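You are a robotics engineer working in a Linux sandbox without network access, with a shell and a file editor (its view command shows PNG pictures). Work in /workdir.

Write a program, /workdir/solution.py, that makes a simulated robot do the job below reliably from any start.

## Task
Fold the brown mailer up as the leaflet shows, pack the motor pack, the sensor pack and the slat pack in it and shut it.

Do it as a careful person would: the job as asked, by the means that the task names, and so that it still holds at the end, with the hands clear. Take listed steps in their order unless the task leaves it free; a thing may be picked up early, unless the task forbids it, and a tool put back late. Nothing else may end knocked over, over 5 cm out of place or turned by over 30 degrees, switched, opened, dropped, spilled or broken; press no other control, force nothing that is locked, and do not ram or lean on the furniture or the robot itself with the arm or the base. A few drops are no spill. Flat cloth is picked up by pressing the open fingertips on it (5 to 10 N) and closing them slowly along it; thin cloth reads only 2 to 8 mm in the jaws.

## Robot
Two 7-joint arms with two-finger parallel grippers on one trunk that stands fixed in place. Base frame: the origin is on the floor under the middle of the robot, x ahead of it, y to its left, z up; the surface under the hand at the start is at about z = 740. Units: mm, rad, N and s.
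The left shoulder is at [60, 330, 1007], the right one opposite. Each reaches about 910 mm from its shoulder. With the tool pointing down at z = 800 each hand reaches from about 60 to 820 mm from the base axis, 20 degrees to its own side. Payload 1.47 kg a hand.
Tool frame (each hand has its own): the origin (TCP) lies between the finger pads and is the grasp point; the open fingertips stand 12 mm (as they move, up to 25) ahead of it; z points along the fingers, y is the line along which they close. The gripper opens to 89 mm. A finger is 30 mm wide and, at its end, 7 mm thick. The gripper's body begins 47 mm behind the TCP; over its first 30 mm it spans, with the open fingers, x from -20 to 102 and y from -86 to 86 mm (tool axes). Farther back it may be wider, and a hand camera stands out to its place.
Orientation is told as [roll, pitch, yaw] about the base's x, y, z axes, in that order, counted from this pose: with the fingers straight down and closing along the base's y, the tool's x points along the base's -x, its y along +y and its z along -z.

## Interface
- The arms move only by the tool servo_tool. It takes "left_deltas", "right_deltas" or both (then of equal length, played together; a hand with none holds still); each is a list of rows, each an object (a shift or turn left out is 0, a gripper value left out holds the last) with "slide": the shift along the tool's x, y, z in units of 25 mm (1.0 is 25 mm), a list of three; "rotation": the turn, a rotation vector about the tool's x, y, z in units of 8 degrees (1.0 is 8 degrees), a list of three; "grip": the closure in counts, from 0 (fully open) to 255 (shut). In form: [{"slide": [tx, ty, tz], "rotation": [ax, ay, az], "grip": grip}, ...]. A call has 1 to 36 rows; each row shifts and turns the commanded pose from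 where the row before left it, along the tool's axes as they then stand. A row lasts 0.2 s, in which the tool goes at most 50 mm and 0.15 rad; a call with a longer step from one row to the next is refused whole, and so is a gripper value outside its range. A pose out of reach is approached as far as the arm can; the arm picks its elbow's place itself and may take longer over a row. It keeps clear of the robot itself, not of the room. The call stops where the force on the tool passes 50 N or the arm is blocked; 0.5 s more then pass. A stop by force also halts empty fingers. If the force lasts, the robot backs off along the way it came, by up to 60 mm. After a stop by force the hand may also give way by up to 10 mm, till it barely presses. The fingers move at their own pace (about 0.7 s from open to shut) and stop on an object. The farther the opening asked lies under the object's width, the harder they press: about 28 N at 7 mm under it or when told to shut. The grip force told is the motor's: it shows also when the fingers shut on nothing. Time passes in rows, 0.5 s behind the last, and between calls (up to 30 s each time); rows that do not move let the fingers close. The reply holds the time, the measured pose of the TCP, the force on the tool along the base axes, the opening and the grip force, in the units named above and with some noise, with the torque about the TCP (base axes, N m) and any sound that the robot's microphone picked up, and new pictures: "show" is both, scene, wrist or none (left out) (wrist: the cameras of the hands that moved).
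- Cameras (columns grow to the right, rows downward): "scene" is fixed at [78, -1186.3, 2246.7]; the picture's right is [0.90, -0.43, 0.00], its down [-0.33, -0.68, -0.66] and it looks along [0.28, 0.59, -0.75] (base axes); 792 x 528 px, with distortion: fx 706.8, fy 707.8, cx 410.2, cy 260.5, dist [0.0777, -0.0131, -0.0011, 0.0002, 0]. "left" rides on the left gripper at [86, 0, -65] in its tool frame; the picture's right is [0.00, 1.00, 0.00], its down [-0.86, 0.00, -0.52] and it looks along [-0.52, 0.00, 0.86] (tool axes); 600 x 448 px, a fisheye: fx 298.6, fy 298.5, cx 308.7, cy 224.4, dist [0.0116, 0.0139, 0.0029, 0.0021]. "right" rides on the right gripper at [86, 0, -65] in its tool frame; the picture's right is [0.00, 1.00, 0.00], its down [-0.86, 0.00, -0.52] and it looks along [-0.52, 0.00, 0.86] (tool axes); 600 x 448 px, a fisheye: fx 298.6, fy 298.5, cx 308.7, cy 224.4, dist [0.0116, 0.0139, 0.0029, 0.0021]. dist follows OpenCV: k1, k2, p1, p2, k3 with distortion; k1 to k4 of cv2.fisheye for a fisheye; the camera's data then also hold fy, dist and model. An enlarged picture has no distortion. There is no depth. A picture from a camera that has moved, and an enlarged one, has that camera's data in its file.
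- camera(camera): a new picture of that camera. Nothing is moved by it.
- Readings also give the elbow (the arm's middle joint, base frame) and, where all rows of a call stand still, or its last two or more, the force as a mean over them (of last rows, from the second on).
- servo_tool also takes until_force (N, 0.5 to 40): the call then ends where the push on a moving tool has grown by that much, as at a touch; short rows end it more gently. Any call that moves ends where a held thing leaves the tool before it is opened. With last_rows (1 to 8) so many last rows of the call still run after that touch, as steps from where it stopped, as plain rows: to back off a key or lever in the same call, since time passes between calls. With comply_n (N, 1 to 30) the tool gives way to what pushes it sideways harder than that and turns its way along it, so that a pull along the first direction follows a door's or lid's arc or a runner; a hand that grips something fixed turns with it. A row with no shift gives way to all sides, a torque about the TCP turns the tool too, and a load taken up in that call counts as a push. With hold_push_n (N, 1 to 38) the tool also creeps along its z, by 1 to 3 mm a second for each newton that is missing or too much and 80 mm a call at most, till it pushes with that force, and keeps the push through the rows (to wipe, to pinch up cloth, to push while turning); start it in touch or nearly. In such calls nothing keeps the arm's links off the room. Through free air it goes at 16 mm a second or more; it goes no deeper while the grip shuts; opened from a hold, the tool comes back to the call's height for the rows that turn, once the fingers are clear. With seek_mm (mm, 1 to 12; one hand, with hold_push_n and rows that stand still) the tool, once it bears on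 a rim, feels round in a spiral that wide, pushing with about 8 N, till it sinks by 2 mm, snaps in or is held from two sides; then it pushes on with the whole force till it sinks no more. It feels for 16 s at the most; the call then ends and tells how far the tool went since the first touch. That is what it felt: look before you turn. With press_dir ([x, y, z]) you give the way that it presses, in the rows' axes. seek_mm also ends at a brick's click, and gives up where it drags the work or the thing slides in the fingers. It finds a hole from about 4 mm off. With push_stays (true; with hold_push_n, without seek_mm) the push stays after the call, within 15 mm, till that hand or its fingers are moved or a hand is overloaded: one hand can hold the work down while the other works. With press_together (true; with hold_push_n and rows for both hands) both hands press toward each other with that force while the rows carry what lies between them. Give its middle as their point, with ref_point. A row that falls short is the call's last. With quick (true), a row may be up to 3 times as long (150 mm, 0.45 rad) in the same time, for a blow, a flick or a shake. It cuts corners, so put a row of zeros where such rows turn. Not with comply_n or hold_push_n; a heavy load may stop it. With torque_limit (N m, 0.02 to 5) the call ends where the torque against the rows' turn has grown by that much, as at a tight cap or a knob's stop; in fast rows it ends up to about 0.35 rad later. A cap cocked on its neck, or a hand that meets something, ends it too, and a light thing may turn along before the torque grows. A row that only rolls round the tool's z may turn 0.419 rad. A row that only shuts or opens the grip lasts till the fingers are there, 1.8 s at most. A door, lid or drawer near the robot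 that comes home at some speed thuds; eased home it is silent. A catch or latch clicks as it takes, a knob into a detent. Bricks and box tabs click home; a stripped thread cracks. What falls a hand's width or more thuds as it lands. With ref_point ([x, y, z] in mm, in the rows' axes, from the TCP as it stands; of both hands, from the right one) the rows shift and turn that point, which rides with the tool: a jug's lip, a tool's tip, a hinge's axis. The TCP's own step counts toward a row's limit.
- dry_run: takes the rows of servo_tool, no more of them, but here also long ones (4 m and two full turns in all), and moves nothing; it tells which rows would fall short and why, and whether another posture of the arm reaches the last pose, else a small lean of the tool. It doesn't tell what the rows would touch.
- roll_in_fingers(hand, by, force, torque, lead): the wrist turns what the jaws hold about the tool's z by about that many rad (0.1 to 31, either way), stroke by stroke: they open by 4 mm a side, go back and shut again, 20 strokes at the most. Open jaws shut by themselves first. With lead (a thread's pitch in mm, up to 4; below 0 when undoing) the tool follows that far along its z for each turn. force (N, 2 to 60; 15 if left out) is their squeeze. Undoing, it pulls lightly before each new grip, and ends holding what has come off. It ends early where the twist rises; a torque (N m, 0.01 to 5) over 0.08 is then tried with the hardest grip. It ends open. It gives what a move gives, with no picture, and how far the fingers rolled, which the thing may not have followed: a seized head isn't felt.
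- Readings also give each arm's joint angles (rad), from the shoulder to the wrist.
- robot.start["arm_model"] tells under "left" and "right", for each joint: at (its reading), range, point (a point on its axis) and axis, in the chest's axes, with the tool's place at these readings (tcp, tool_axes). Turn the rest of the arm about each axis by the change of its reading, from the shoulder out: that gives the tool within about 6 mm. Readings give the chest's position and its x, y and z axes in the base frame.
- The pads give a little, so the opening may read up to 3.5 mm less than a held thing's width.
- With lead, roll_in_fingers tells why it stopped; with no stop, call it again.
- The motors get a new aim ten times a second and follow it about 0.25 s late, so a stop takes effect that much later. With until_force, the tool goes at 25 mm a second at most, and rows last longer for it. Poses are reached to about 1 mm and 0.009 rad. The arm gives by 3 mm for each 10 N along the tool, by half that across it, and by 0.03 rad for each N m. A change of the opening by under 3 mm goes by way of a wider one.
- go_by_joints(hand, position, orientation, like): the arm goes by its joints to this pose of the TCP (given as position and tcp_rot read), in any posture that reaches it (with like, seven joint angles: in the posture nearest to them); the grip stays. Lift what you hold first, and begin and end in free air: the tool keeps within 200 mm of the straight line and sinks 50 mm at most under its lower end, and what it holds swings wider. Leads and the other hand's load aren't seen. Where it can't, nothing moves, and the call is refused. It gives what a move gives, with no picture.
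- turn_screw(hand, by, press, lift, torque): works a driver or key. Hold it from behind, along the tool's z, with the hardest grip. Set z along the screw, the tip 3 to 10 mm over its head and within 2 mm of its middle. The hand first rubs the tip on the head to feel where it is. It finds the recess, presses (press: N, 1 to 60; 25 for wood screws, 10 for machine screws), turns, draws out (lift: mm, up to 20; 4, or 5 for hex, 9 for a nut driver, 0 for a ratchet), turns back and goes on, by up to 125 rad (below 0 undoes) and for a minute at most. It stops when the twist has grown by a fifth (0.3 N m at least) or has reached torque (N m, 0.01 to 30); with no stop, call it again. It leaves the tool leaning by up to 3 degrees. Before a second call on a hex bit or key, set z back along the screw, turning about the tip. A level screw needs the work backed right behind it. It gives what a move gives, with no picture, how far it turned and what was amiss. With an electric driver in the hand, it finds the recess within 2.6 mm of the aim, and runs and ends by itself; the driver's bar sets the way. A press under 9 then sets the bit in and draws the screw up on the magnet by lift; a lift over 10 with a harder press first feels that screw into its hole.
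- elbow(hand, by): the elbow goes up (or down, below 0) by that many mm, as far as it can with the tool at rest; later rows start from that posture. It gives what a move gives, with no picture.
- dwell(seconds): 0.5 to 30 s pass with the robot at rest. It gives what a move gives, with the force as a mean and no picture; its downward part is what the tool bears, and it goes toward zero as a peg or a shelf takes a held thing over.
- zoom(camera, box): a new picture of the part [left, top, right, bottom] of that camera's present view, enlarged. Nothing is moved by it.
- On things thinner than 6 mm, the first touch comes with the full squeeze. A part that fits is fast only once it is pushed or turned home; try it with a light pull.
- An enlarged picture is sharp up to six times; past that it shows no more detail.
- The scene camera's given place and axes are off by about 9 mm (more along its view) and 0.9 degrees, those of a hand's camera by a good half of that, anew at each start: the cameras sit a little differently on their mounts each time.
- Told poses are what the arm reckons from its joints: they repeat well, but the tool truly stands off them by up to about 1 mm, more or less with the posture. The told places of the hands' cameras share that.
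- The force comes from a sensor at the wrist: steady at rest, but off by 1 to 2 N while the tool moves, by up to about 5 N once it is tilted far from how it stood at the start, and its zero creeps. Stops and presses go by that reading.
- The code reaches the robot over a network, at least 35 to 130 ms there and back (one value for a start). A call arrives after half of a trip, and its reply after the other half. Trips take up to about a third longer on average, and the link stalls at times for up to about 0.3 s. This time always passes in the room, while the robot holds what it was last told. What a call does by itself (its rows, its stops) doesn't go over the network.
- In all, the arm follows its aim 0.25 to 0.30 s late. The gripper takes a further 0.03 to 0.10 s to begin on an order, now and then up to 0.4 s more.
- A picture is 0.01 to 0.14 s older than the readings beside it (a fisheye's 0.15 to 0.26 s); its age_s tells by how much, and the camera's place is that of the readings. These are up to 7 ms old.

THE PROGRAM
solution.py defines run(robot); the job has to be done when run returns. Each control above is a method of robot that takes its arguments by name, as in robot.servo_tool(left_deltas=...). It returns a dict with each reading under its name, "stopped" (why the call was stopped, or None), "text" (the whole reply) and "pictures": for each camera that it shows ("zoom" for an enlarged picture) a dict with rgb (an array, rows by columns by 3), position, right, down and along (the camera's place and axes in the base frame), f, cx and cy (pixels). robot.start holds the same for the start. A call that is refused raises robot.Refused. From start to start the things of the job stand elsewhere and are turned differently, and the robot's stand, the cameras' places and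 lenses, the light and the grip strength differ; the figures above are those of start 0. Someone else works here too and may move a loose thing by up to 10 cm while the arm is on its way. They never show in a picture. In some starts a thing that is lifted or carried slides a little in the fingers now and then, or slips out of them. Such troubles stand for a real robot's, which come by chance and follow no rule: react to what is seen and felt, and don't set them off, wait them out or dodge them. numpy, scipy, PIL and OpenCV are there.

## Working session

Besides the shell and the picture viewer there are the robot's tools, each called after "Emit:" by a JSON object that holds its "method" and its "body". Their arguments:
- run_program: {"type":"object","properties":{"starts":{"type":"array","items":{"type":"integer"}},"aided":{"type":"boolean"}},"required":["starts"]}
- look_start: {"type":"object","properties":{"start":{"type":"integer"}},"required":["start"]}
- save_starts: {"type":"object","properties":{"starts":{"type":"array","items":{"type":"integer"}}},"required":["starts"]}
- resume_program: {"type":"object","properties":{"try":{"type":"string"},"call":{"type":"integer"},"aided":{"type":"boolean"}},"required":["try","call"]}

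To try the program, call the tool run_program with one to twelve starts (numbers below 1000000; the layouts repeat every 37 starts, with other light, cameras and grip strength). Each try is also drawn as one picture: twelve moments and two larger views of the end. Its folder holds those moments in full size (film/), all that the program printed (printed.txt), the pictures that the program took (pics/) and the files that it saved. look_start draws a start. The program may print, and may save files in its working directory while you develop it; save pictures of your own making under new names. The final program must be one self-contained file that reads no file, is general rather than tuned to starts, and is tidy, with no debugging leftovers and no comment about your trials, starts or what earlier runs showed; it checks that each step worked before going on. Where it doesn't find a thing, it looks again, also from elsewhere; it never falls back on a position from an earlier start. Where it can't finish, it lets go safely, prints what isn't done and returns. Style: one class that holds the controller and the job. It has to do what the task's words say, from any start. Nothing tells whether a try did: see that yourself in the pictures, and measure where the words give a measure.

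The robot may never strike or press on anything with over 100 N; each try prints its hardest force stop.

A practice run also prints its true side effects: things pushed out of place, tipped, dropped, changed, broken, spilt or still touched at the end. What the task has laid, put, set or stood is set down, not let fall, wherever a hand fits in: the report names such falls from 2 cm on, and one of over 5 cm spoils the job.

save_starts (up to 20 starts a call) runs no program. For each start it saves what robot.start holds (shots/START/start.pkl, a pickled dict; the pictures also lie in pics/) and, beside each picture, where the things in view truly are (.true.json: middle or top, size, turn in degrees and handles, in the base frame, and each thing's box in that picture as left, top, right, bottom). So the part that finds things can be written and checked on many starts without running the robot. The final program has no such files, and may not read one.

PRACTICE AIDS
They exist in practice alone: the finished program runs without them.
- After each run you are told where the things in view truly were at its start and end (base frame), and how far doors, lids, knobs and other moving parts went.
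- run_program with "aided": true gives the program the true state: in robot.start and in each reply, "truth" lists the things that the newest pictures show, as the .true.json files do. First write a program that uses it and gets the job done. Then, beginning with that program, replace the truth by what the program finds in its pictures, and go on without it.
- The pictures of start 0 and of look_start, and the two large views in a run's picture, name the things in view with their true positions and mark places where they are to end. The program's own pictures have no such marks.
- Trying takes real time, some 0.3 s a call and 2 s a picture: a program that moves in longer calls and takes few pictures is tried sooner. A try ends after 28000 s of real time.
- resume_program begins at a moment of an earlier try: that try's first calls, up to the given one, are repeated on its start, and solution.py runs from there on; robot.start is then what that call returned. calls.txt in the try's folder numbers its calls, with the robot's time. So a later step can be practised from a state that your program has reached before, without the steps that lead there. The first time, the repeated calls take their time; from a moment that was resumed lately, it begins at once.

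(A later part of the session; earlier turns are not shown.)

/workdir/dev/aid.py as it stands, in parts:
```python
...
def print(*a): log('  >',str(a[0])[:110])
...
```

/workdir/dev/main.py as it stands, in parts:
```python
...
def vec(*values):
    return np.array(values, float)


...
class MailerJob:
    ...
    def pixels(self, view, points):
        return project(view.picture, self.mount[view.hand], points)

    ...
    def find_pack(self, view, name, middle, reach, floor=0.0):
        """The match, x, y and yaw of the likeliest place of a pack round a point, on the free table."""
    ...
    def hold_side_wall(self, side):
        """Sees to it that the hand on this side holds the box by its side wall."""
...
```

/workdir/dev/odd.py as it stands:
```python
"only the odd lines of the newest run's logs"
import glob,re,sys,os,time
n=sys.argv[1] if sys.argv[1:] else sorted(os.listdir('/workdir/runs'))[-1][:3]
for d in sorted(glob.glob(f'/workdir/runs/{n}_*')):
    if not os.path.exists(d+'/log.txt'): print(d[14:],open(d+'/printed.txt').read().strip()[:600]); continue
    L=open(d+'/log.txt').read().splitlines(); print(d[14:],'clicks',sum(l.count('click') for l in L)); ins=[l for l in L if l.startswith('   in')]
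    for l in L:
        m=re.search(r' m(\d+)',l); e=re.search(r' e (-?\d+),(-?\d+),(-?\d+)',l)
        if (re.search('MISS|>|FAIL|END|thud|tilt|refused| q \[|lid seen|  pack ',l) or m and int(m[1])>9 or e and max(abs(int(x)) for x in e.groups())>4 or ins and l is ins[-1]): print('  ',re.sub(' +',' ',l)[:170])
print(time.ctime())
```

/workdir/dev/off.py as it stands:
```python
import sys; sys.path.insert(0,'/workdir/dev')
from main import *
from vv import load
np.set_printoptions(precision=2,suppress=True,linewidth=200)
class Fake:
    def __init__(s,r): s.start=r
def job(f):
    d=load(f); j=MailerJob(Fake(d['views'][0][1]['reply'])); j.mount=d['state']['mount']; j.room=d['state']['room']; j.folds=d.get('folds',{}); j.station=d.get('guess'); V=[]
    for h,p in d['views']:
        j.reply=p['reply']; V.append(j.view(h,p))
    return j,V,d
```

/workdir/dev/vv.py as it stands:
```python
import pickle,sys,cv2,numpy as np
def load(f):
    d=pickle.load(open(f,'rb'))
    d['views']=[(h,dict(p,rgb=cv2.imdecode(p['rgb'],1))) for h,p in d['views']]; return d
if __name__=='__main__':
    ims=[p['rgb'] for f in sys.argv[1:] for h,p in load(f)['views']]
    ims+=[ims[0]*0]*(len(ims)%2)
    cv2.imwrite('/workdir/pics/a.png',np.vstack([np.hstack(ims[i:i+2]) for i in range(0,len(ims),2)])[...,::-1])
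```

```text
truly, parts that move: brown mailer front wall turns from 90 (shut) to 0 (open) degrees: 0 at the start, 0 to 135.7 on the way, 86.8 at the end; brown mailer right front ear turns from 90 (shut) to 0 (open) degrees: -0 at the start, -2.8 to 157.6 on the way, 89.4 at the end; brown mailer right outer wall turns from 90 (shut) to 0 (open) degrees: -0 at the start, -0 to 90.4 on the way, 89.5 at the end; brown mailer right wall top turns from 90 (shut) to 0 (open) degrees: 0 at the start, 0 to 98.7 on the way, 91.7 at the end; brown mailer back wall turns from 90 (shut) to 0 (open) degrees: -0 at the start, -0 to 139.6 on the way, 91.3 at the end; brown mailer left front ear turns from 90 (shut) to 0 (open) degrees: -0 at the start, -2.8 to 155.3 on the way, 89.4 at the end; brown mailer right back ear turns from 90 (shut) to 0 (open) degrees: 0 at the start, -1.1 to 152.4 on the way, 89.5 at the end; brown mailer right inner wall turns from 90 (shut) to 0 (open) degrees: 0 at the start, 0 to 102.7 on the way, 87.6 at the end

start 398: the program ran to its end; ended at 1263 s after 667 calls; force stops 0; side effects: mailer right front ear is still touched; mailer right back ear is still touched; picture: runs/059_start398/film.png
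truly, at the start (base frame, mm): brown mailer middle [608.0, -97.0, 741.0], turned 76.0 degrees; motor pack middle [452.0, 167.0, 753.0], turned -77.0 degrees; brown mailer inside top [604.0, -96.0, 743.0], turned 76.0 degrees; sensor pack middle [463.0, 261.0, 750.0], turned -6.0 degrees; slat pack middle [434.0, 354.0, 750.0], turned -115.0 degrees; brown mailer lid middle [445.0, -57.0, 741.0], turned to -0.0 degrees (shut 90.0, open 0.0); brown mailer left lid wing middle [421.0, -153.0, 741.0], turned to 0.0 degrees (shut 90.0, open 0.0); brown mailer back wall middle [526.0, -77.0, 741.0], turned to -0.0 degrees (shut 90.0, open 0.0); brown mailer left back ear middle [501.0, -183.0, 741.0], turned to 0.0 degrees (shut 90.0, open 0.0); brown mailer tuck flap middle [368.0, -38.0, 741.0], turned to -0.0 degrees (shut 90.0, open 0.0); folded pink t-shirt middle [650.0, 247.0, 771.0], turned -89.0 degrees; brown mailer right lid wing middle [469.0, 40.0, 741.0], turned to 0.0 degrees (shut 90.0, open 0.0); brown mailer left outer wall middle [579.0, -213.0, 741.0], turned to -0.0 degrees (shut 90.0, open 0.0); brown mailer right back ear middle [553.0, 28.0, 741.0], turned to 0.0 degrees (shut 90.0, open 0.0); folded pink t-shirt middle [658.0, 252.0, 750.0], turned -91.0 degrees; brown mailer left wall top middle [571.0, -246.0, 741.0], turned to 0.0 degrees (shut 90.0, open 0.0)
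truly, at the end (base frame, mm): brown mailer middle [456.0, -47.0, 744.0], turned 90.0 degrees; motor pack middle [435.0, 336.0, 753.0], turned -90.0 degrees; brown mailer inside top [452.0, -47.0, 745.0], turned 90.0 degrees; sensor pack middle [396.0, 440.0, 750.0], turned -90.0 degrees; slat pack middle [394.0, 531.0, 750.0], turned -90.0 degrees; brown mailer right front ear middle [488.0, 38.0, 774.0], turned to 90.0 degrees (shut 90.0, open 0.0); brown mailer right back ear middle [426.0, 38.0, 773.0], turned to 89.9 degrees (shut 90.0, open 0.0); brown mailer right outer wall middle [457.0, 72.0, 744.0], turned to 0.2 degrees (shut 90.0, open 0.0); brown mailer right wall top middle [457.0, 106.0, 745.0], turned to 0.3 degrees (shut 90.0, open 0.0); brown mailer right lid wing middle [398.0, 52.0, 858.0], turned to 1.4 degrees (shut 90.0, open 0.0); brown mailer front wall middle [511.0, -47.0, 774.0], turned to 88.0 degrees (shut 90.0, open 0.0); brown mailer back wall middle [402.0, -46.0, 774.0], turned to 89.5 degrees (shut 90.0, open 0.0); brown mailer right inner wall middle [458.0, 139.0, 745.0], turned to 0.3 degrees (shut 90.0, open 0.0); brown mailer lid middle [397.0, -47.0, 857.0], turned to -3.9 degrees (shut 90.0, open 0.0); brown mailer left front ear middle [486.0, -133.0, 773.0], turned to 88.6 degrees (shut 90.0, open 0.0); brown mailer left back ear middle [425.0, -132.0, 772.0], turned to 88.9 degrees (shut 90.0, open 0.0)
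truly, parts that move: brown mailer lid turns from 90 (shut) to 0 (open) degrees: -0 at the start, -5.3 to 11.1 on the way, -3.9 at the end; brown mailer left lid wing turns from 90 (shut) to 0 (open) degrees: 0 at the start, -0.5 to 24.4 on the way, 8.5 at the end; brown mailer back wall turns from 90 (shut) to 0 (open) degrees: -0 at the start, -0.1 to 139.9 on the way, 89.5 at the end; brown mailer left back ear turns from 90 (shut) to 0 (open) degrees: 0 at the start, -7.8 to 161.6 on the way, 88.9 at the end; brown mailer tuck flap turns from 90 (shut) to 0 (open) degrees: -0 at the start, -0 to 1.3 on the way, 0.6 at the end; brown mailer right lid wing turns from 90 (shut) to 0 (open) degrees: 0 at the start, 0 to 6.3 on the way, 1.4 at the end; brown mailer left outer wall turns from 90 (shut) to 0 (open) degrees: -0 at the start, -0.1 to 91.2 on the way, 43.3 at the end; brown mailer right back ear turns from 90 (shut) to 0 (open) degrees: 0 at the start, -1.2 to 151 on the way, 89.9 at the end
```

```bash
cd /workdir && python3 dev/odd.py
```

```text
059_start371 clicks 2
    in -47,52,4 match 21,21,20,35,23,29 |-47,6,13,-2 |51,4,13,2 |3,6,16,0
   shut_lid #426 m24,29,33,5,13,19 457,42,89 l=91 tf=88 | l:83 tf:96
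    lid seen 93
   END 953.3 
059_start374 clicks 0
   hold_wall #212 m5 488,-167,91 e 1,-6,0 bw=90 rbe=90 | bw:92 l:2
   lock #227 MISS m9,4,4 488,-167,91 | bw:92
   low #231 MISS m9,4,5 488,-167,91 e 0,-3,0 | bw:92 l:0
   lock #246 MISS m9,3,4 488,-167,91 
   low #250 MISS m10,4,4 488,-167,91 
   lock #266 MISS m9,4,4 488,-167,91 
   low #270 MISS m10,4,4 488,-167,91 | bw:92 l:1
   lock #285 MISS m9,3,4 488,-167,91 | bw:93 l:1
   low #289 MISS m10,4,4 488,-167,91 | bw:92 l:1
   FAIL fold_side_walls() 600.5 RuntimeError('a fold does not stay') ['fold_side_walls:1018', 'fold_side_wall:1013', 'achieve:562']
059_start375 clicks 0
    raise_side_wall r #182 e -1,-2,8 F -6,4,20 q [ 0.4 -0.3 -2.1]
    > Drawing back: the right hand did not get hold of the card.
   hold_wall #233 m5 456,-116,90 e 0,-11,0 bw=91 rbe=90 rfe=90 | bw:94
   lock #249 MISS m8,3,4 455,-120,90 bw=90 l=-4 lfe=89 | bw:93 l:-8
   low #253 MISS m8,3,4 455,-120,90 | bw:93 l:-9
   hold_wall #285 m5 457,-118,91 e -1,-9,0 bw=90 | bw:92 l:-6
   lock #301 MISS m8,2,3 457,-118,91 | bw:93 l:-8
   low #305 MISS m9,2,3 457,-118,91 | bw:93 l:-8
   hold_wall #337 m4 456,-117,91 e -1,-7,0 bw=89 
    roll_inner_wall r #344 e 7,-3,11 F 6,7,23 q [ 0.4 -0.1 0.2]
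   lock #353 MISS m8,2,3 456,-117,91 fw=91 
   low #357 MISS m8,2,3 456,-117,91 | l:-5
   hold_wall #389 m4 456,-115,90 e -1,-9,0 bw=89 
   lock #405 MISS m8,2,3 457,-115,91 
   low #409 MISS m8,2,3 457,-115,91 
   FAIL fold_side_walls() 803.7 RuntimeError('a fold does not stay') ['fold_side_walls:1018', 'fold_side_wall:1013', 'achieve:562']
059_start382 clicks 4
    raise_side_wall r #167 e -2,-1,9 F -5,6,22 q [-0.3 0.2 -2.2]
    in -50,48,0 match 15,18,12,22,9,14 |-49,1,13,0 |48,4,13,1 |0,3,16,1
    lid seen 92
   END 942.2 
059_start386 clicks 4
    in -48,52,4 match 19,11,10,12,15,14 |-49,5,13,-2 |53,7,13,1 |3,4,16,0
    crease_flap l #378 e 0,-5,14 F 5,-4,20 q [0.7 0.1 0.8]
    lid seen 94
   END 957.2 
059_start387 clicks 4
    in -48,53,3 match 21,16,9,22,12,18 |-49,6,13,-3 |53,6,13,5 |3,5,16,1
    crease_flap l #412 e 1,-5,14 F 4,-4,19 q [0.4 0.3 0.7]
    press_lid l #444 e -1,-6,12 F 8,6,38 q [ 0.4 0.2 -0.9]
    shut_lid l #445 e 1,2,-24 F 0,0,0 q [0.1 0. 0.2]
    lid seen 81
    lid seen 94
   END 1048.7 
059_start388 clicks 4
    > Drawing back: the jaws did not close on the motor pack.
    in -45,50,2 match 24,23,16,31,19,24 |-46,6,13,-1 |50,6,13,0 |3,6,16,-1
    lid seen 94
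   END 981.0 
059_start389 clicks 4
    in -51,47,-2 match 14,13,17,25,17,21 |-51,4,13,-1 |46,2,13,0 |-2,5,16,0
    lid seen 93
   END 908.7 
059_start390 clicks 2
   low #187 MISS m3,3,21 479,-107,82 bw=82 fw=84 lbe=92 rbe=86 rfe=102 | bw:79 l:7
    pack slat pack 400 0.051 -2,0,2 479,87,753 0
    hold_side_wall r #382 e -110,-10,221 F 0,0,-6 q [0.3 0.1 0.3] right hand out of reach, approached as far as the arm can: row 3 (row 3: the arm would meet the other arm; 
    hold_side_wall r #390 e -73,-24,185 F 1,0,-1 q [0.3 0.1 0.3] stopped in row 4 (left hand): the force on the tool passed its limit at 56 N (the readings are from after th
    hold_side_wall r #398 e -18,-36,116 F -1,2,-3 q [0.3 0.2 0.4] right hand out of reach, approached as far as the arm can: row 5 (row 5: the arm would meet the other arm; 
    hold_side_wall r #404 e -1,-32,79 F -12,11,14 q [0.3 0.2 0.4] right hand out of reach, approached as far as the arm can: row 6 (row 6: the arm would meet the other arm; 
    > Drawing back: the right hand did not get hold of the box.
    back_off l #405 e 14,27,-85 F 10,-11,-14 q [ 0.5 -0. -0.6] left hand out of reach, approached as far as the arm can: row 1 (row 1: the arm would meet the other arm; shor
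    in -48,53,4 match 27,13,6,8,15,14 |-49,6,13,-3 |52,6,13,5 |2,6,16,0
    lid seen 94
   END 1094.4 
059_start391 clicks 4
    in -50,48,0 match 18,17,18,28,18,21 |-49,4,13,-1 |48,4,13,1 |0,3,16,0
    crease_flap l #380 e 1,-6,14 F 4,-3,19 q [0.4 0.2 0.6]
    lid seen 92
   END 925.7 
059_start397 clicks 4
    > Drawing back: the jaws did not close on the slat pack.
    in -48,49,1 match 20,17,16,33,19,23 |-49,7,13,-1 |50,5,13,-1 |2,7,16,-1
    lid seen 94
   END 937.2 
059_start398 clicks 0
    > Drawing back: the jaws did not close on the sensor pack.
    > Drawing back: the mailer slipped out of the jaws.
   low #209 MISS m16,26,25,27,8,40 464,74,97 e 4,0,-2 bw=77 fw=81 liw=-5 low=41 | bw:79 l:-5
   low #253 MISS m12,2,15 450,-36,83 e -3,1,0 bw=81 fw=85 rbe=83 rfe=100 
   lock #344 MISS m10,3,3 456,-47,88 bw=73 fw=85 lbe=85 rbe=74 | bw:81 l:-12
   low #348 MISS m9,2,3 457,-47,88 | bw:77 l:-5
   hold_wall #380 m5 459,-47,90 e -2,-8,-1 bw=91 rbe=90 | bw:98 l:-10
   lock #396 MISS m10,2,3 459,-47,90 e -2,3,0 bw=89 l=-5 lbe=89 | bw:99 l:-20
   low #400 MISS m10,2,3 459,-47,90 e -1,3,0 | bw:99 l:-20
    > Drawing back: the back wall does not stay upright.
   low #533 MISS m13,2,3 457,-47,90 e -3,4,0 | bw:98 l:-15
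    > Drawing back: the back wall does not stay upright.
   low #666 MISS m13,2,3 456,-47,90 e -3,2,0 | bw:97 l:-14
   FAIL fold_side_walls() 1261.7 RuntimeError('a fold does not stay') ['fold_side_walls:1018', 'fold_side_wall:1013', 'achieve:562']
Thu Dec 24 00:57:36 2026/workdir/dev/odd.py:9: SyntaxWarning: invalid escape sequence '\['
  if (re.search('MISS|>|FAIL|END|thud|tilt|refused| q \[|lid seen|  pack ',l) or m and int(m[1])>9 or e and max(abs(int(x)) for x in e.groups())>4 or ins and l is ins[-1]): print('  ',re.sub(' +',' ',l)[:170])
```

```bash
cd /workdir
for s in 374 375 398 390; do echo == $s; grep -n -A9 '^lfe' runs/059_start$s/log.txt | cut -c1-200 | tr -s ' '; done; sed -n '/^packs_ins #3[5-9]/,/#41[0-9]/p' runs/059_start390/log.txt | cut -c1-130 | tr -s ' '
```

```text
== 374
11:lfe #167 m4,5,4,5 487,-167,91 lfe=91 
12-low #180 m2,4,21 482,-161,86 bw=78 fw=86 lbe=91 rbe=79 rfe=97 
13-hold_wall #188 m3 482,-157,86 liw=26 llw=6 low=51 lwt=39 rbe=70 rfe=92 
14-turn_roun #198 m3 488,-166,90 bw=76 fw=88 | l:1
15-hold_wall #212 m5 488,-167,91 e 1,-6,0 bw=90 rbe=90 | bw:92 l:2
16-lock #227 MISS m9,4,4 488,-167,91 | bw:92
17-low #231 MISS m9,4,5 488,-167,91 e 0,-3,0 | bw:92 l:0
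18-lock #246 MISS m9,3,4 488,-167,91 
19-low #250 MISS m10,4,4 488,-167,91 
20-lock #266 MISS m9,4,4 488,-167,91 
== 375
12:lfe #175 m3,4,3,4 457,-118,91 lbe=91 lfe=92 
13- raise_side_wall r #182 e -1,-2,8 F -6,4,20 q [ 0.4 -0.3 -2.1]
14-low #188 m3,4,26 449,-112,85 bw=72 fw=84 rbe=85 rfe=96 | bw:78 l:-3
15-hold_wall #196 m3 449,-110,85 liw=15 llw=8 low=53 lwt=35 rbe=72 
16- > Drawing back: the right hand did not get hold of the card.
17-turn_roun #208 m5 427,-147,87 bw=80 fw=76 liw=35 rfe=93 
18-turn_roun #219 m3 457,-118,90 fw=88 liw=47 low=42 lwt=49 
19-hold_wall #233 m5 456,-116,90 e 0,-11,0 bw=91 rbe=90 rfe=90 | bw:94
20- roll_inner_wall r #242 lost row 1 (right hand): 3.2 23.9
21-lock #249 MISS m8,3,4 455,-120,90 bw=90 l=-4 lfe=89 | bw:93 l:-8
== 398
14:lfe #194 m2,4,2,4 458,-47,90 lbe=92 lfe=90 
15- raise_side_wall r #201 lost row 16 (left hand): 0.0 0.0
16- > Drawing back: the mailer slipped out of the jaws.
17-low #209 MISS m16,26,25,27,8,40 464,74,97 e 4,0,-2 bw=77 fw=81 liw=-5 low=41 | bw:79 l:-5
18-hold_wall #217 m3 464,74,97 
19-turn_roun #227 m2 457,-48,90 bw=75 fw=88 
20-hold_wall #241 m3 456,-47,90 bw=92 | bw:90 l:4
21-low #253 MISS m12,2,15 450,-36,83 e -3,1,0 bw=81 fw=85 rbe=83 rfe=100 
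22-hold_wall #261 m2 451,-31,83 low=50 lwt=3 rbe=70 rfe=92 
23-turn_roun #271 m3 458,-48,90 bw=78 fw=88 
== 390
12:lfe #174 m3,5,3,5 488,-118,90 lfe=92 | l:6
13-low #187 MISS m3,3,21 479,-107,82 bw=82 fw=84 lbe=92 rbe=86 rfe=102 | bw:79 l:7
14-hold_wall #195 m3 480,-105,82 low=51 lwt=29 rbe=70 
15-turn_roun #205 m4 487,-119,90 bw=78 fw=88 rfe=92 | l:5
16-hold_wall #219 m3 487,-119,90 bw=90 rbe=90 
17-low #231 m4,7,25 487,-119,90 | l:7
18- roll_inner_wall r #238 lost row 1 (right hand): 3.2 41.7
19-lock #247 m4,8,7 487,-119,90 liw=99 lwt=80 rfe=90 | bw:88 l:7
20-low #260 m5,8,8 489,-119,91 liw=86 lwt=93 | bw:87 l:8
21-fold_side #269 m3 488,-119,92 low=90 rbe=87 
packs_ins #362 m4 484,39,90 
 in -46,24 match 27,12,6,7,17,15 |-46,6,13,0 |25,6,13,0 |198,-2,13,0
packs_ins #372 m4 484,40,90 
 in -45 match 24,13,12,6,20,14 |-47,6,13,0 |47,5,13,0 |197,-2,13,0
 pack slat pack 400 0.051 -2,0,2 479,87,753 0
 hold_side_wall r #382 e -110,-10,221 F 0,0,-6 q [0.3 0.1 0.3] right hand out of reach, approached as far as the arm can: row 3 (
hold_side #389 m3 484,40,90 
 hold_side_wall r #390 e -73,-24,185 F 1,0,-1 q [0.3 0.1 0.3] stopped in row 4 (left hand): the force on the tool passed its limi
hold_side #397 m3 484,40,90 
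 hold_side_wall r #398 e -18,-36,116 F -1,2,-3 q [0.3 0.2 0.4] right hand out of reach, approached as far as the arm can: row 5 (
hold_side #403 m4 484,40,90 
 hold_side_wall r #404 e -1,-32,79 F -12,11,14 q [0.3 0.2 0.4] right hand out of reach, approached as far as the arm can: row 6 (
 > Drawing back: the right hand did not get hold of the box.
 back_off l #405 e 14,27,-85 F 10,-11,-14 q [ 0.5 -0. -0.6] left hand out of reach, approached as far as the arm can: row 1 (row
packs_ins #410 m4 484,40,90 
```

```bash
cd /workdir && python3 - <<'E'
import pickle,glob
for r in sorted(glob.glob('runs/05[359]_*')):
    try: f=sorted(glob.glob(r+'/v*_lfe.pkl'))[-1]; g=sorted(glob.glob(r+'/v*_low.pkl'))
    except IndexError: continue
    d=pickle.load(open(f,'rb')); T=d['T']; e=pickle.load(open(g[0],'rb')); z=pickle.load(open(g[-1],'rb'))
    print(r[5:],'bw %.1f lid %.1f sum %.1f fw %.1f'%(T['back wall']['now'],T['lid']['now'],T['back wall']['now']+T['lid']['now'],T['front wall']['now']),'seen %.0f'%(d['state']['folds']['back wall']+d['state']['folds']['lid']),'grip',d['views'][0][1]['reply']['left_grasp_force'],'moved',(e['true']-d['true']).round(0),'llw',z['T']['left lid wing']['now'])
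E
sed -n 1,200p dev/mock.py
```

```text
053_start22 bw 91.5 lid 1.1 sum 92.6 fw 88.2 seen 93 grip 25.0 moved [0. 0. 0.] llw 0.2
053_start23 bw 90.3 lid 1.8 sum 92.1 fw 88.2 seen 92 grip 24.7 moved [-0.  1. -0.] llw 0.3
053_start24 bw 89.5 lid 1.3 sum 90.8 fw 87.4 seen 90 grip 17.9 moved [0. 0. 0.] llw 0.3
053_start25 bw 92.0 lid 1.1 sum 93.1 fw 87.9 seen 93 grip 25.6 moved [-5.  8. -6.] llw 1.1
053_start31 bw 90.8 lid 1.1 sum 91.9 fw 88.0 seen 92 grip 25.2 moved [-0.  0. -0.] llw 0.3
053_start9 bw 89.3 lid 5.7 sum 95.0 fw 88.1 seen 95 grip 24.6 moved [ 0. -1.  0.] llw 0.3
055_start370 bw 90.0 lid 5.0 sum 95.0 fw 88.2 seen 96 grip 25.5 moved [0. 0. 0.] llw 0.3
055_start372 bw 89.6 lid 0.9 sum 90.5 fw 88.0 seen 90 grip 25.0 moved [-0.  0.  0.] llw 0.2
055_start373 bw 88.4 lid 1.0 sum 89.4 fw 88.0 seen 89 grip 25.2 moved [ 0. -0. -0.] llw 0.2
055_start375 bw 91.6 lid 4.3 sum 95.9 fw 88.1 seen 97 grip 25.5 moved [-12. 105.   3.] llw 49.3
055_start376 bw 91.1 lid 1.0 sum 92.1 fw 87.9 seen 92 grip 25.2 moved [-1.  0. -0.] llw 0.2
055_start377 bw 89.9 lid 1.0 sum 90.9 fw 87.8 seen 91 grip 25.5 moved [0. 1. 0.] llw 0.2
055_start378 bw 91.1 lid 1.0 sum 92.1 fw 88.0 seen 93 grip 25.2 moved [0. 0. 0.] llw 0.3
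055_start380 bw 89.2 lid 1.1 sum 90.3 fw 87.7 seen 91 grip 25.3 moved [ 0.  0. -0.] llw 0.3
055_start381 bw 88.8 lid 1.0 sum 89.8 fw 87.9 seen 90 grip 25.0 moved [1. 0. 0.] llw 0.2
055_start383 bw 90.5 lid 2.5 sum 93.0 fw 88.3 seen 94 grip 24.7 moved [0. 0. 0.] llw 0.3
055_start384 bw 90.4 lid 1.0 sum 91.4 fw 88.2 seen 91 grip 24.5 moved [1. 0. 0.] llw 0.2
055_start386 bw 90.2 lid 1.0 sum 91.2 fw 87.9 seen 91 grip 25.7 moved [0. 0. 0.] llw 0.2
059_start371 bw 90.4 lid 1.0 sum 91.4 fw 88.2 seen 91 grip 25.6 moved [-0.  1. -0.] llw 0.3
059_start374 bw 90.1 lid 4.5 sum 94.6 fw 87.9 seen 96 grip 25.2 moved [-5.  6. -6.] llw 6.1
059_start375 bw 91.0 lid 4.2 sum 95.2 fw 88.2 seen 95 grip 24.8 moved [-8.  6. -6.] llw 5.8
059_start382 bw 91.5 lid 5.6 sum 97.1 fw 88.2 seen 98 grip 23.7 moved [-7.  6. -6.] llw 14.3
059_start386 bw 90.0 lid 1.0 sum 91.0 fw 88.0 seen 91 grip 24.3 moved [ 0. -0.  0.] llw 0.2
059_start387 bw 92.3 lid 1.1 sum 93.4 fw 87.7 seen 93 grip 25.3 moved [-9.  8. -8.] llw 5.4
059_start388 bw 89.7 lid 1.0 sum 90.7 fw 87.6 seen 91 grip 22.2 moved [0. 0. 0.] llw 0.2
059_start389 bw 91.5 lid 1.1 sum 92.6 fw 88.4 seen 92 grip 25.3 moved [0. 0. 0.] llw 0.2
059_start390 bw 92.0 lid 3.8 sum 95.8 fw 87.9 seen 97 grip 21.1 moved [-9. 12. -8.] llw -0.4
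059_start391 bw 90.0 lid 1.1 sum 91.1 fw 87.8 seen 90 grip 25.1 moved [ 1. -0.  0.] llw 0.2
059_start397 bw 90.4 lid 0.9 sum 91.3 fw 87.7 seen 91 grip 23.1 moved [-0. -1.  0.] llw 0.2
059_start398 bw 91.6 lid 1.1 sum 92.7 fw 88.2 seen 93 grip 24.6 moved [  6. 122.   7.] llw 8.5
"""kinematic dry run of the whole plan: reach, j7, hand-hand, hand-room, hand-mailer in flights"""
import sys,pickle,importlib.util,os
import check
from check import np,vec,turn,Z,Rotation,TOOL_DOWN,Pose,ik,dist,gp
os.chdir('/tmp'); open('log.txt','w')
spec=importlib.util.spec_from_file_location('sol','/workdir/solution.py'); S=importlib.util.module_from_spec(spec); spec.loader.exec_module(S)
class Rob:
    class Refused(Exception): pass
    def __init__(s,n):
        s.start=pickle.load(open(f'/workdir/shots/{n}/start.pkl','rb')); s.r={k:v for k,v in s.start.items() if k!='pictures'}; s.r.update(stopped=None,text=''); s.worst={}
    def pose(s,h): return Pose(vec(*s.r[h+'_position']),Rotation.from_euler('xyz',s.r[h+'_tcp_rot']).as_matrix()@TOOL_DOWN,s.r[h+'_opening'])
    def note(s,k,v,lim,x=''):
        if v<lim and v<s.worst.get(k,(1e9,))[0]: s.worst[k]=(round(v,1),x)
    def servo_tool(s,**a):
        f=sys._getframe(1); st=[]
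        while f: st.append(f.f_code.co_name); f=f.f_back
        who=[n for n in st if n not in('f','send','play','move','fly','press','rise','together','touch','look','hold','grip','call')][0]
        H=[h for h in('left','right') if h+'_deltas' in a]; j=s.job
        for i in range(len(a[H[0]+'_deltas'])):
            for h in H:
                r=a[h+'_deltas'][i]; p=s.pose(h); assert np.linalg.norm(r['slide'])<=2 and np.linalg.norm(r['rotation'])*8<8.59,(who,r)
                s.r[h+'_position']=p.p+p.R@r['slide']*25; s.r[h+'_tcp_rot']=Rotation.from_matrix(p.R@turn(vec(*r['rotation'])*8)@TOOL_DOWN).as_euler('xyz'); s.r[h+'_opening']=88.8*(1-r['grip']/255)
            s.r['clock']=round(s.r['clock']+.2,1)
            if i%2 and i<len(a[H[0]+'_deltas'])-1: continue
            k=(who,)
            s.note(k+('hands',),dist(s.pose('left'),gp(s.pose('right')),())[0],20)
            for h in H:
                p=s.pose(h); q,e=ik(h,p); s.note(k+(h,'reach'),-e,-2,((p.p-j.origin)@turn(Z*j.yaw)).round()); s.note(k+(h,'j7'),3.14-abs(q[6]),.2)
                if j.room is not None:
                    G=gp(p)-vec(*j.room,740)
                    for n,lo,hi in(('basket',(0,-1100,0),(520,-765,85)),('shirt',(178,-245,0),(418,-25,42)),('leaflet',(528,-1100,0),(630,-505,350)),('pack',(44,-71,0),(116,-29,26))):
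                        if n!='pack' or not {'park_packs','fill_box','fold_wings_and_flap','shut_lid'}&set(st): s.note(k+(h,n),np.maximum(lo-G,G-hi).max(1).min(),12)
                if ('fly' in st or 'look' in st):
                    d=dist(p,np.vstack(S.mailer_outlines(j.station,j.folds)),()); s.note(k+(h,'mailer'),d[0],1.5,d[1])
        s.r['clock']+=.6
        return dict(s.r)
    def dwell(s,seconds): s.r['clock']+=seconds; return dict(s.r)
    def camera(s,camera): return dict(pictures=s.start['pictures'],text='')
class Dry(S.Aid):
    loud=1e9; inside={}; step=''
    def find_mailer(s,views,guess,folds,turns):
        r=(s.first if s.room is None else guess),folds,0.03; return r
    def survey(s,goal=(),*a,**k):
        s.folds.update(goal); return S.MailerJob.survey(s,goal,*a,**k)
    def fit(s,v,st,f,**k): return st,{**f,"lid":90}
    def view(s,*a): return None
    def straighten(s,h): pass
    held={}
    def pinches(s,h,n=None): return s.aim[h].opening==0 and s.held.get(h)
    def lid_angle(s): s.mismatch=lambda *a:-a[2]['lid']; return S.MailerJob.lid_angle(s)
    def find_corner(s,v): return vec(197,285)+s.d
    def find_pack(s,v,name,*a): return vec(.2,*s.P[name])
    def grip(s,h,o):
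        s.held[h]=o==0; r=super().grip(h,o); return r+7.5 if sys._getframe(1).f_code.co_name=='pick' else r
    def push_aside(s,name,x,side):
        super().push_aside(name,x,side); s.P[name]=s.P[name]+(0,20*side,0)
    def set_down(s,name,pose,*a):
        s.P[name]=vec(*pose.p[:2],90); return super().set_down(name,pose,*a)
if __name__=='__main__':
  for arg in sys.argv[1:]:
    dx,dy,x,y,yaw=eval(arg); r=Rob(0); j=r.job=Dry(r); j.d=vec(dx,dy); j.first=vec(x,y,yaw)
    j.P={'motor pack':vec(430+dx,dy-60,10),'sensor pack':vec(450+dx,dy+100,60),'slat pack':vec(430+dx,dy+200,120)}
    j.go(); print(arg,'%.0f s'%r.r['clock'],j.robot.n,'calls')
    for k,v in r.worst.items(): print('  ',*k,*v)
  print(*[l for l in open('log.txt') if 'FAIL' in l or '>' in l])
```

```bash
cd /workdir && python3 - <<'E'
import pickle,glob
for r in '053_start9 055_start370 055_start375 055_start383 059_start374 059_start375 059_start382 059_start390 059_start398 059_start371'.split():
    o=[]
    for f in sorted(glob.glob('runs/'+r+'/v*.pkl')):
        k=f.split('/v')[1][4:-4]
        if k in('raise_walls','bw','fw','slide','turn_round','rfe','lfe','row','fold_side_walls'):
            d=pickle.load(open(f,'rb')); T=d['T']; o.append('%s %.0f/%.1f'%(k[:3],T['back wall']['now'],T['lid']['now']))
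            if k=='row' or len(o)>8: break
    print(r[-3:],*o)
import numpy as np
E=[]
for f in glob.glob('runs/05[359]_*/v*_lfe.pkl'):
    d=pickle.load(open(f,'rb')); T=d['T']; F=d['state']['folds']; E.append([F['back wall']-T['back wall']['now'],F['lid']-T['lid']['now']])
E=np.array(E); print(E.mean(0),E.std(0),(E@[1,.52]).mean(),(E@[1,.52]).std())
E
```

```text
rt9 rai -0/4.9 bw -0/5.9 fw -0/5.7 sli 74/5.1 rfe 72/5.5 lfe 89/5.7 fol 89/5.1 row 89/5.1
370 rai -0/4.3 bw -0/5.3 fw -0/5.1 sli 75/4.6 rfe 73/4.6 lfe 90/5.0 fol 90/3.8 row 90/3.8
375 rai -0/3.9 bw -0/4.8 fw -0/4.5 sli 72/3.6 rfe 71/3.9 lfe 92/4.3
383 rai -0/1.9 bw -0/2.8 fw -0/2.5 sli 74/1.9 rfe 74/2.2 lfe 90/2.5 fol 90/2.4 row 90/2.4
374 rai -0/4.2 bw -0/5.2 fw -0/5.0 tur 74/4.3 rfe 72/4.5 lfe 90/4.5 tur 76/2.9
375 rai -0/3.7 bw -0/4.6 fw -0/4.4 tur 76/4.1 rfe 74/4.0 lfe 91/4.2 tur 80/3.0 tur 79/3.0 tur 78/-3.9
382 rai -0/4.9 bw -0/5.8 fw -0/5.7 tur 76/5.5 rfe 73/5.3 lfe 92/5.6 tur 70/3.3 fol 88/3.3 row 88/3.3
390 rai -0/4.2 bw -0/5.2 fw -0/5.0 tur 74/4.3 rfe 74/4.4 lfe 92/3.8 tur 78/2.8 fol 90/3.7 row 90/3.7
398 rai -0/0.5 bw -0/1.3 fw -0/0.9 tur 75/0.3 rfe 73/0.3 lfe 92/1.1 tur 75/-0.3 tur 78/-1.0 tur 78/-0.9
371 rai -0/0.5 bw -0/1.4 fw -0/1.1 tur 75/0.7 rfe 73/0.7 lfe 90/1.0 fol 90/0.9 row 90/0.9
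[-0.56631506  0.64927115] [0.75974862 1.01064631] -0.22869406680440624 0.36556059864695595
```

```bash
cd /workdir/dev && python3 - <<'E'
from off import *
j,V,d=job('../runs/059_start390/v372_packs_inside.pkl'); j.station=d['state']['station']
for v in V:
    r=j.find_pack(v,'slat pack',j.station,420,2.8); print(r, j.pixels(v,vec(r[1],r[2],763)))
E
python3 vv.py ../runs/059_start390/v372_packs_inside.pkl ../runs/059_start390/v3[78]*_packsl.pkl
```

```text
[  0.12 516.73 144.4    6.  ] [403.56 123.33]
[  0.06 477.63  87.71  88.  ] [116.17 166.22]
```

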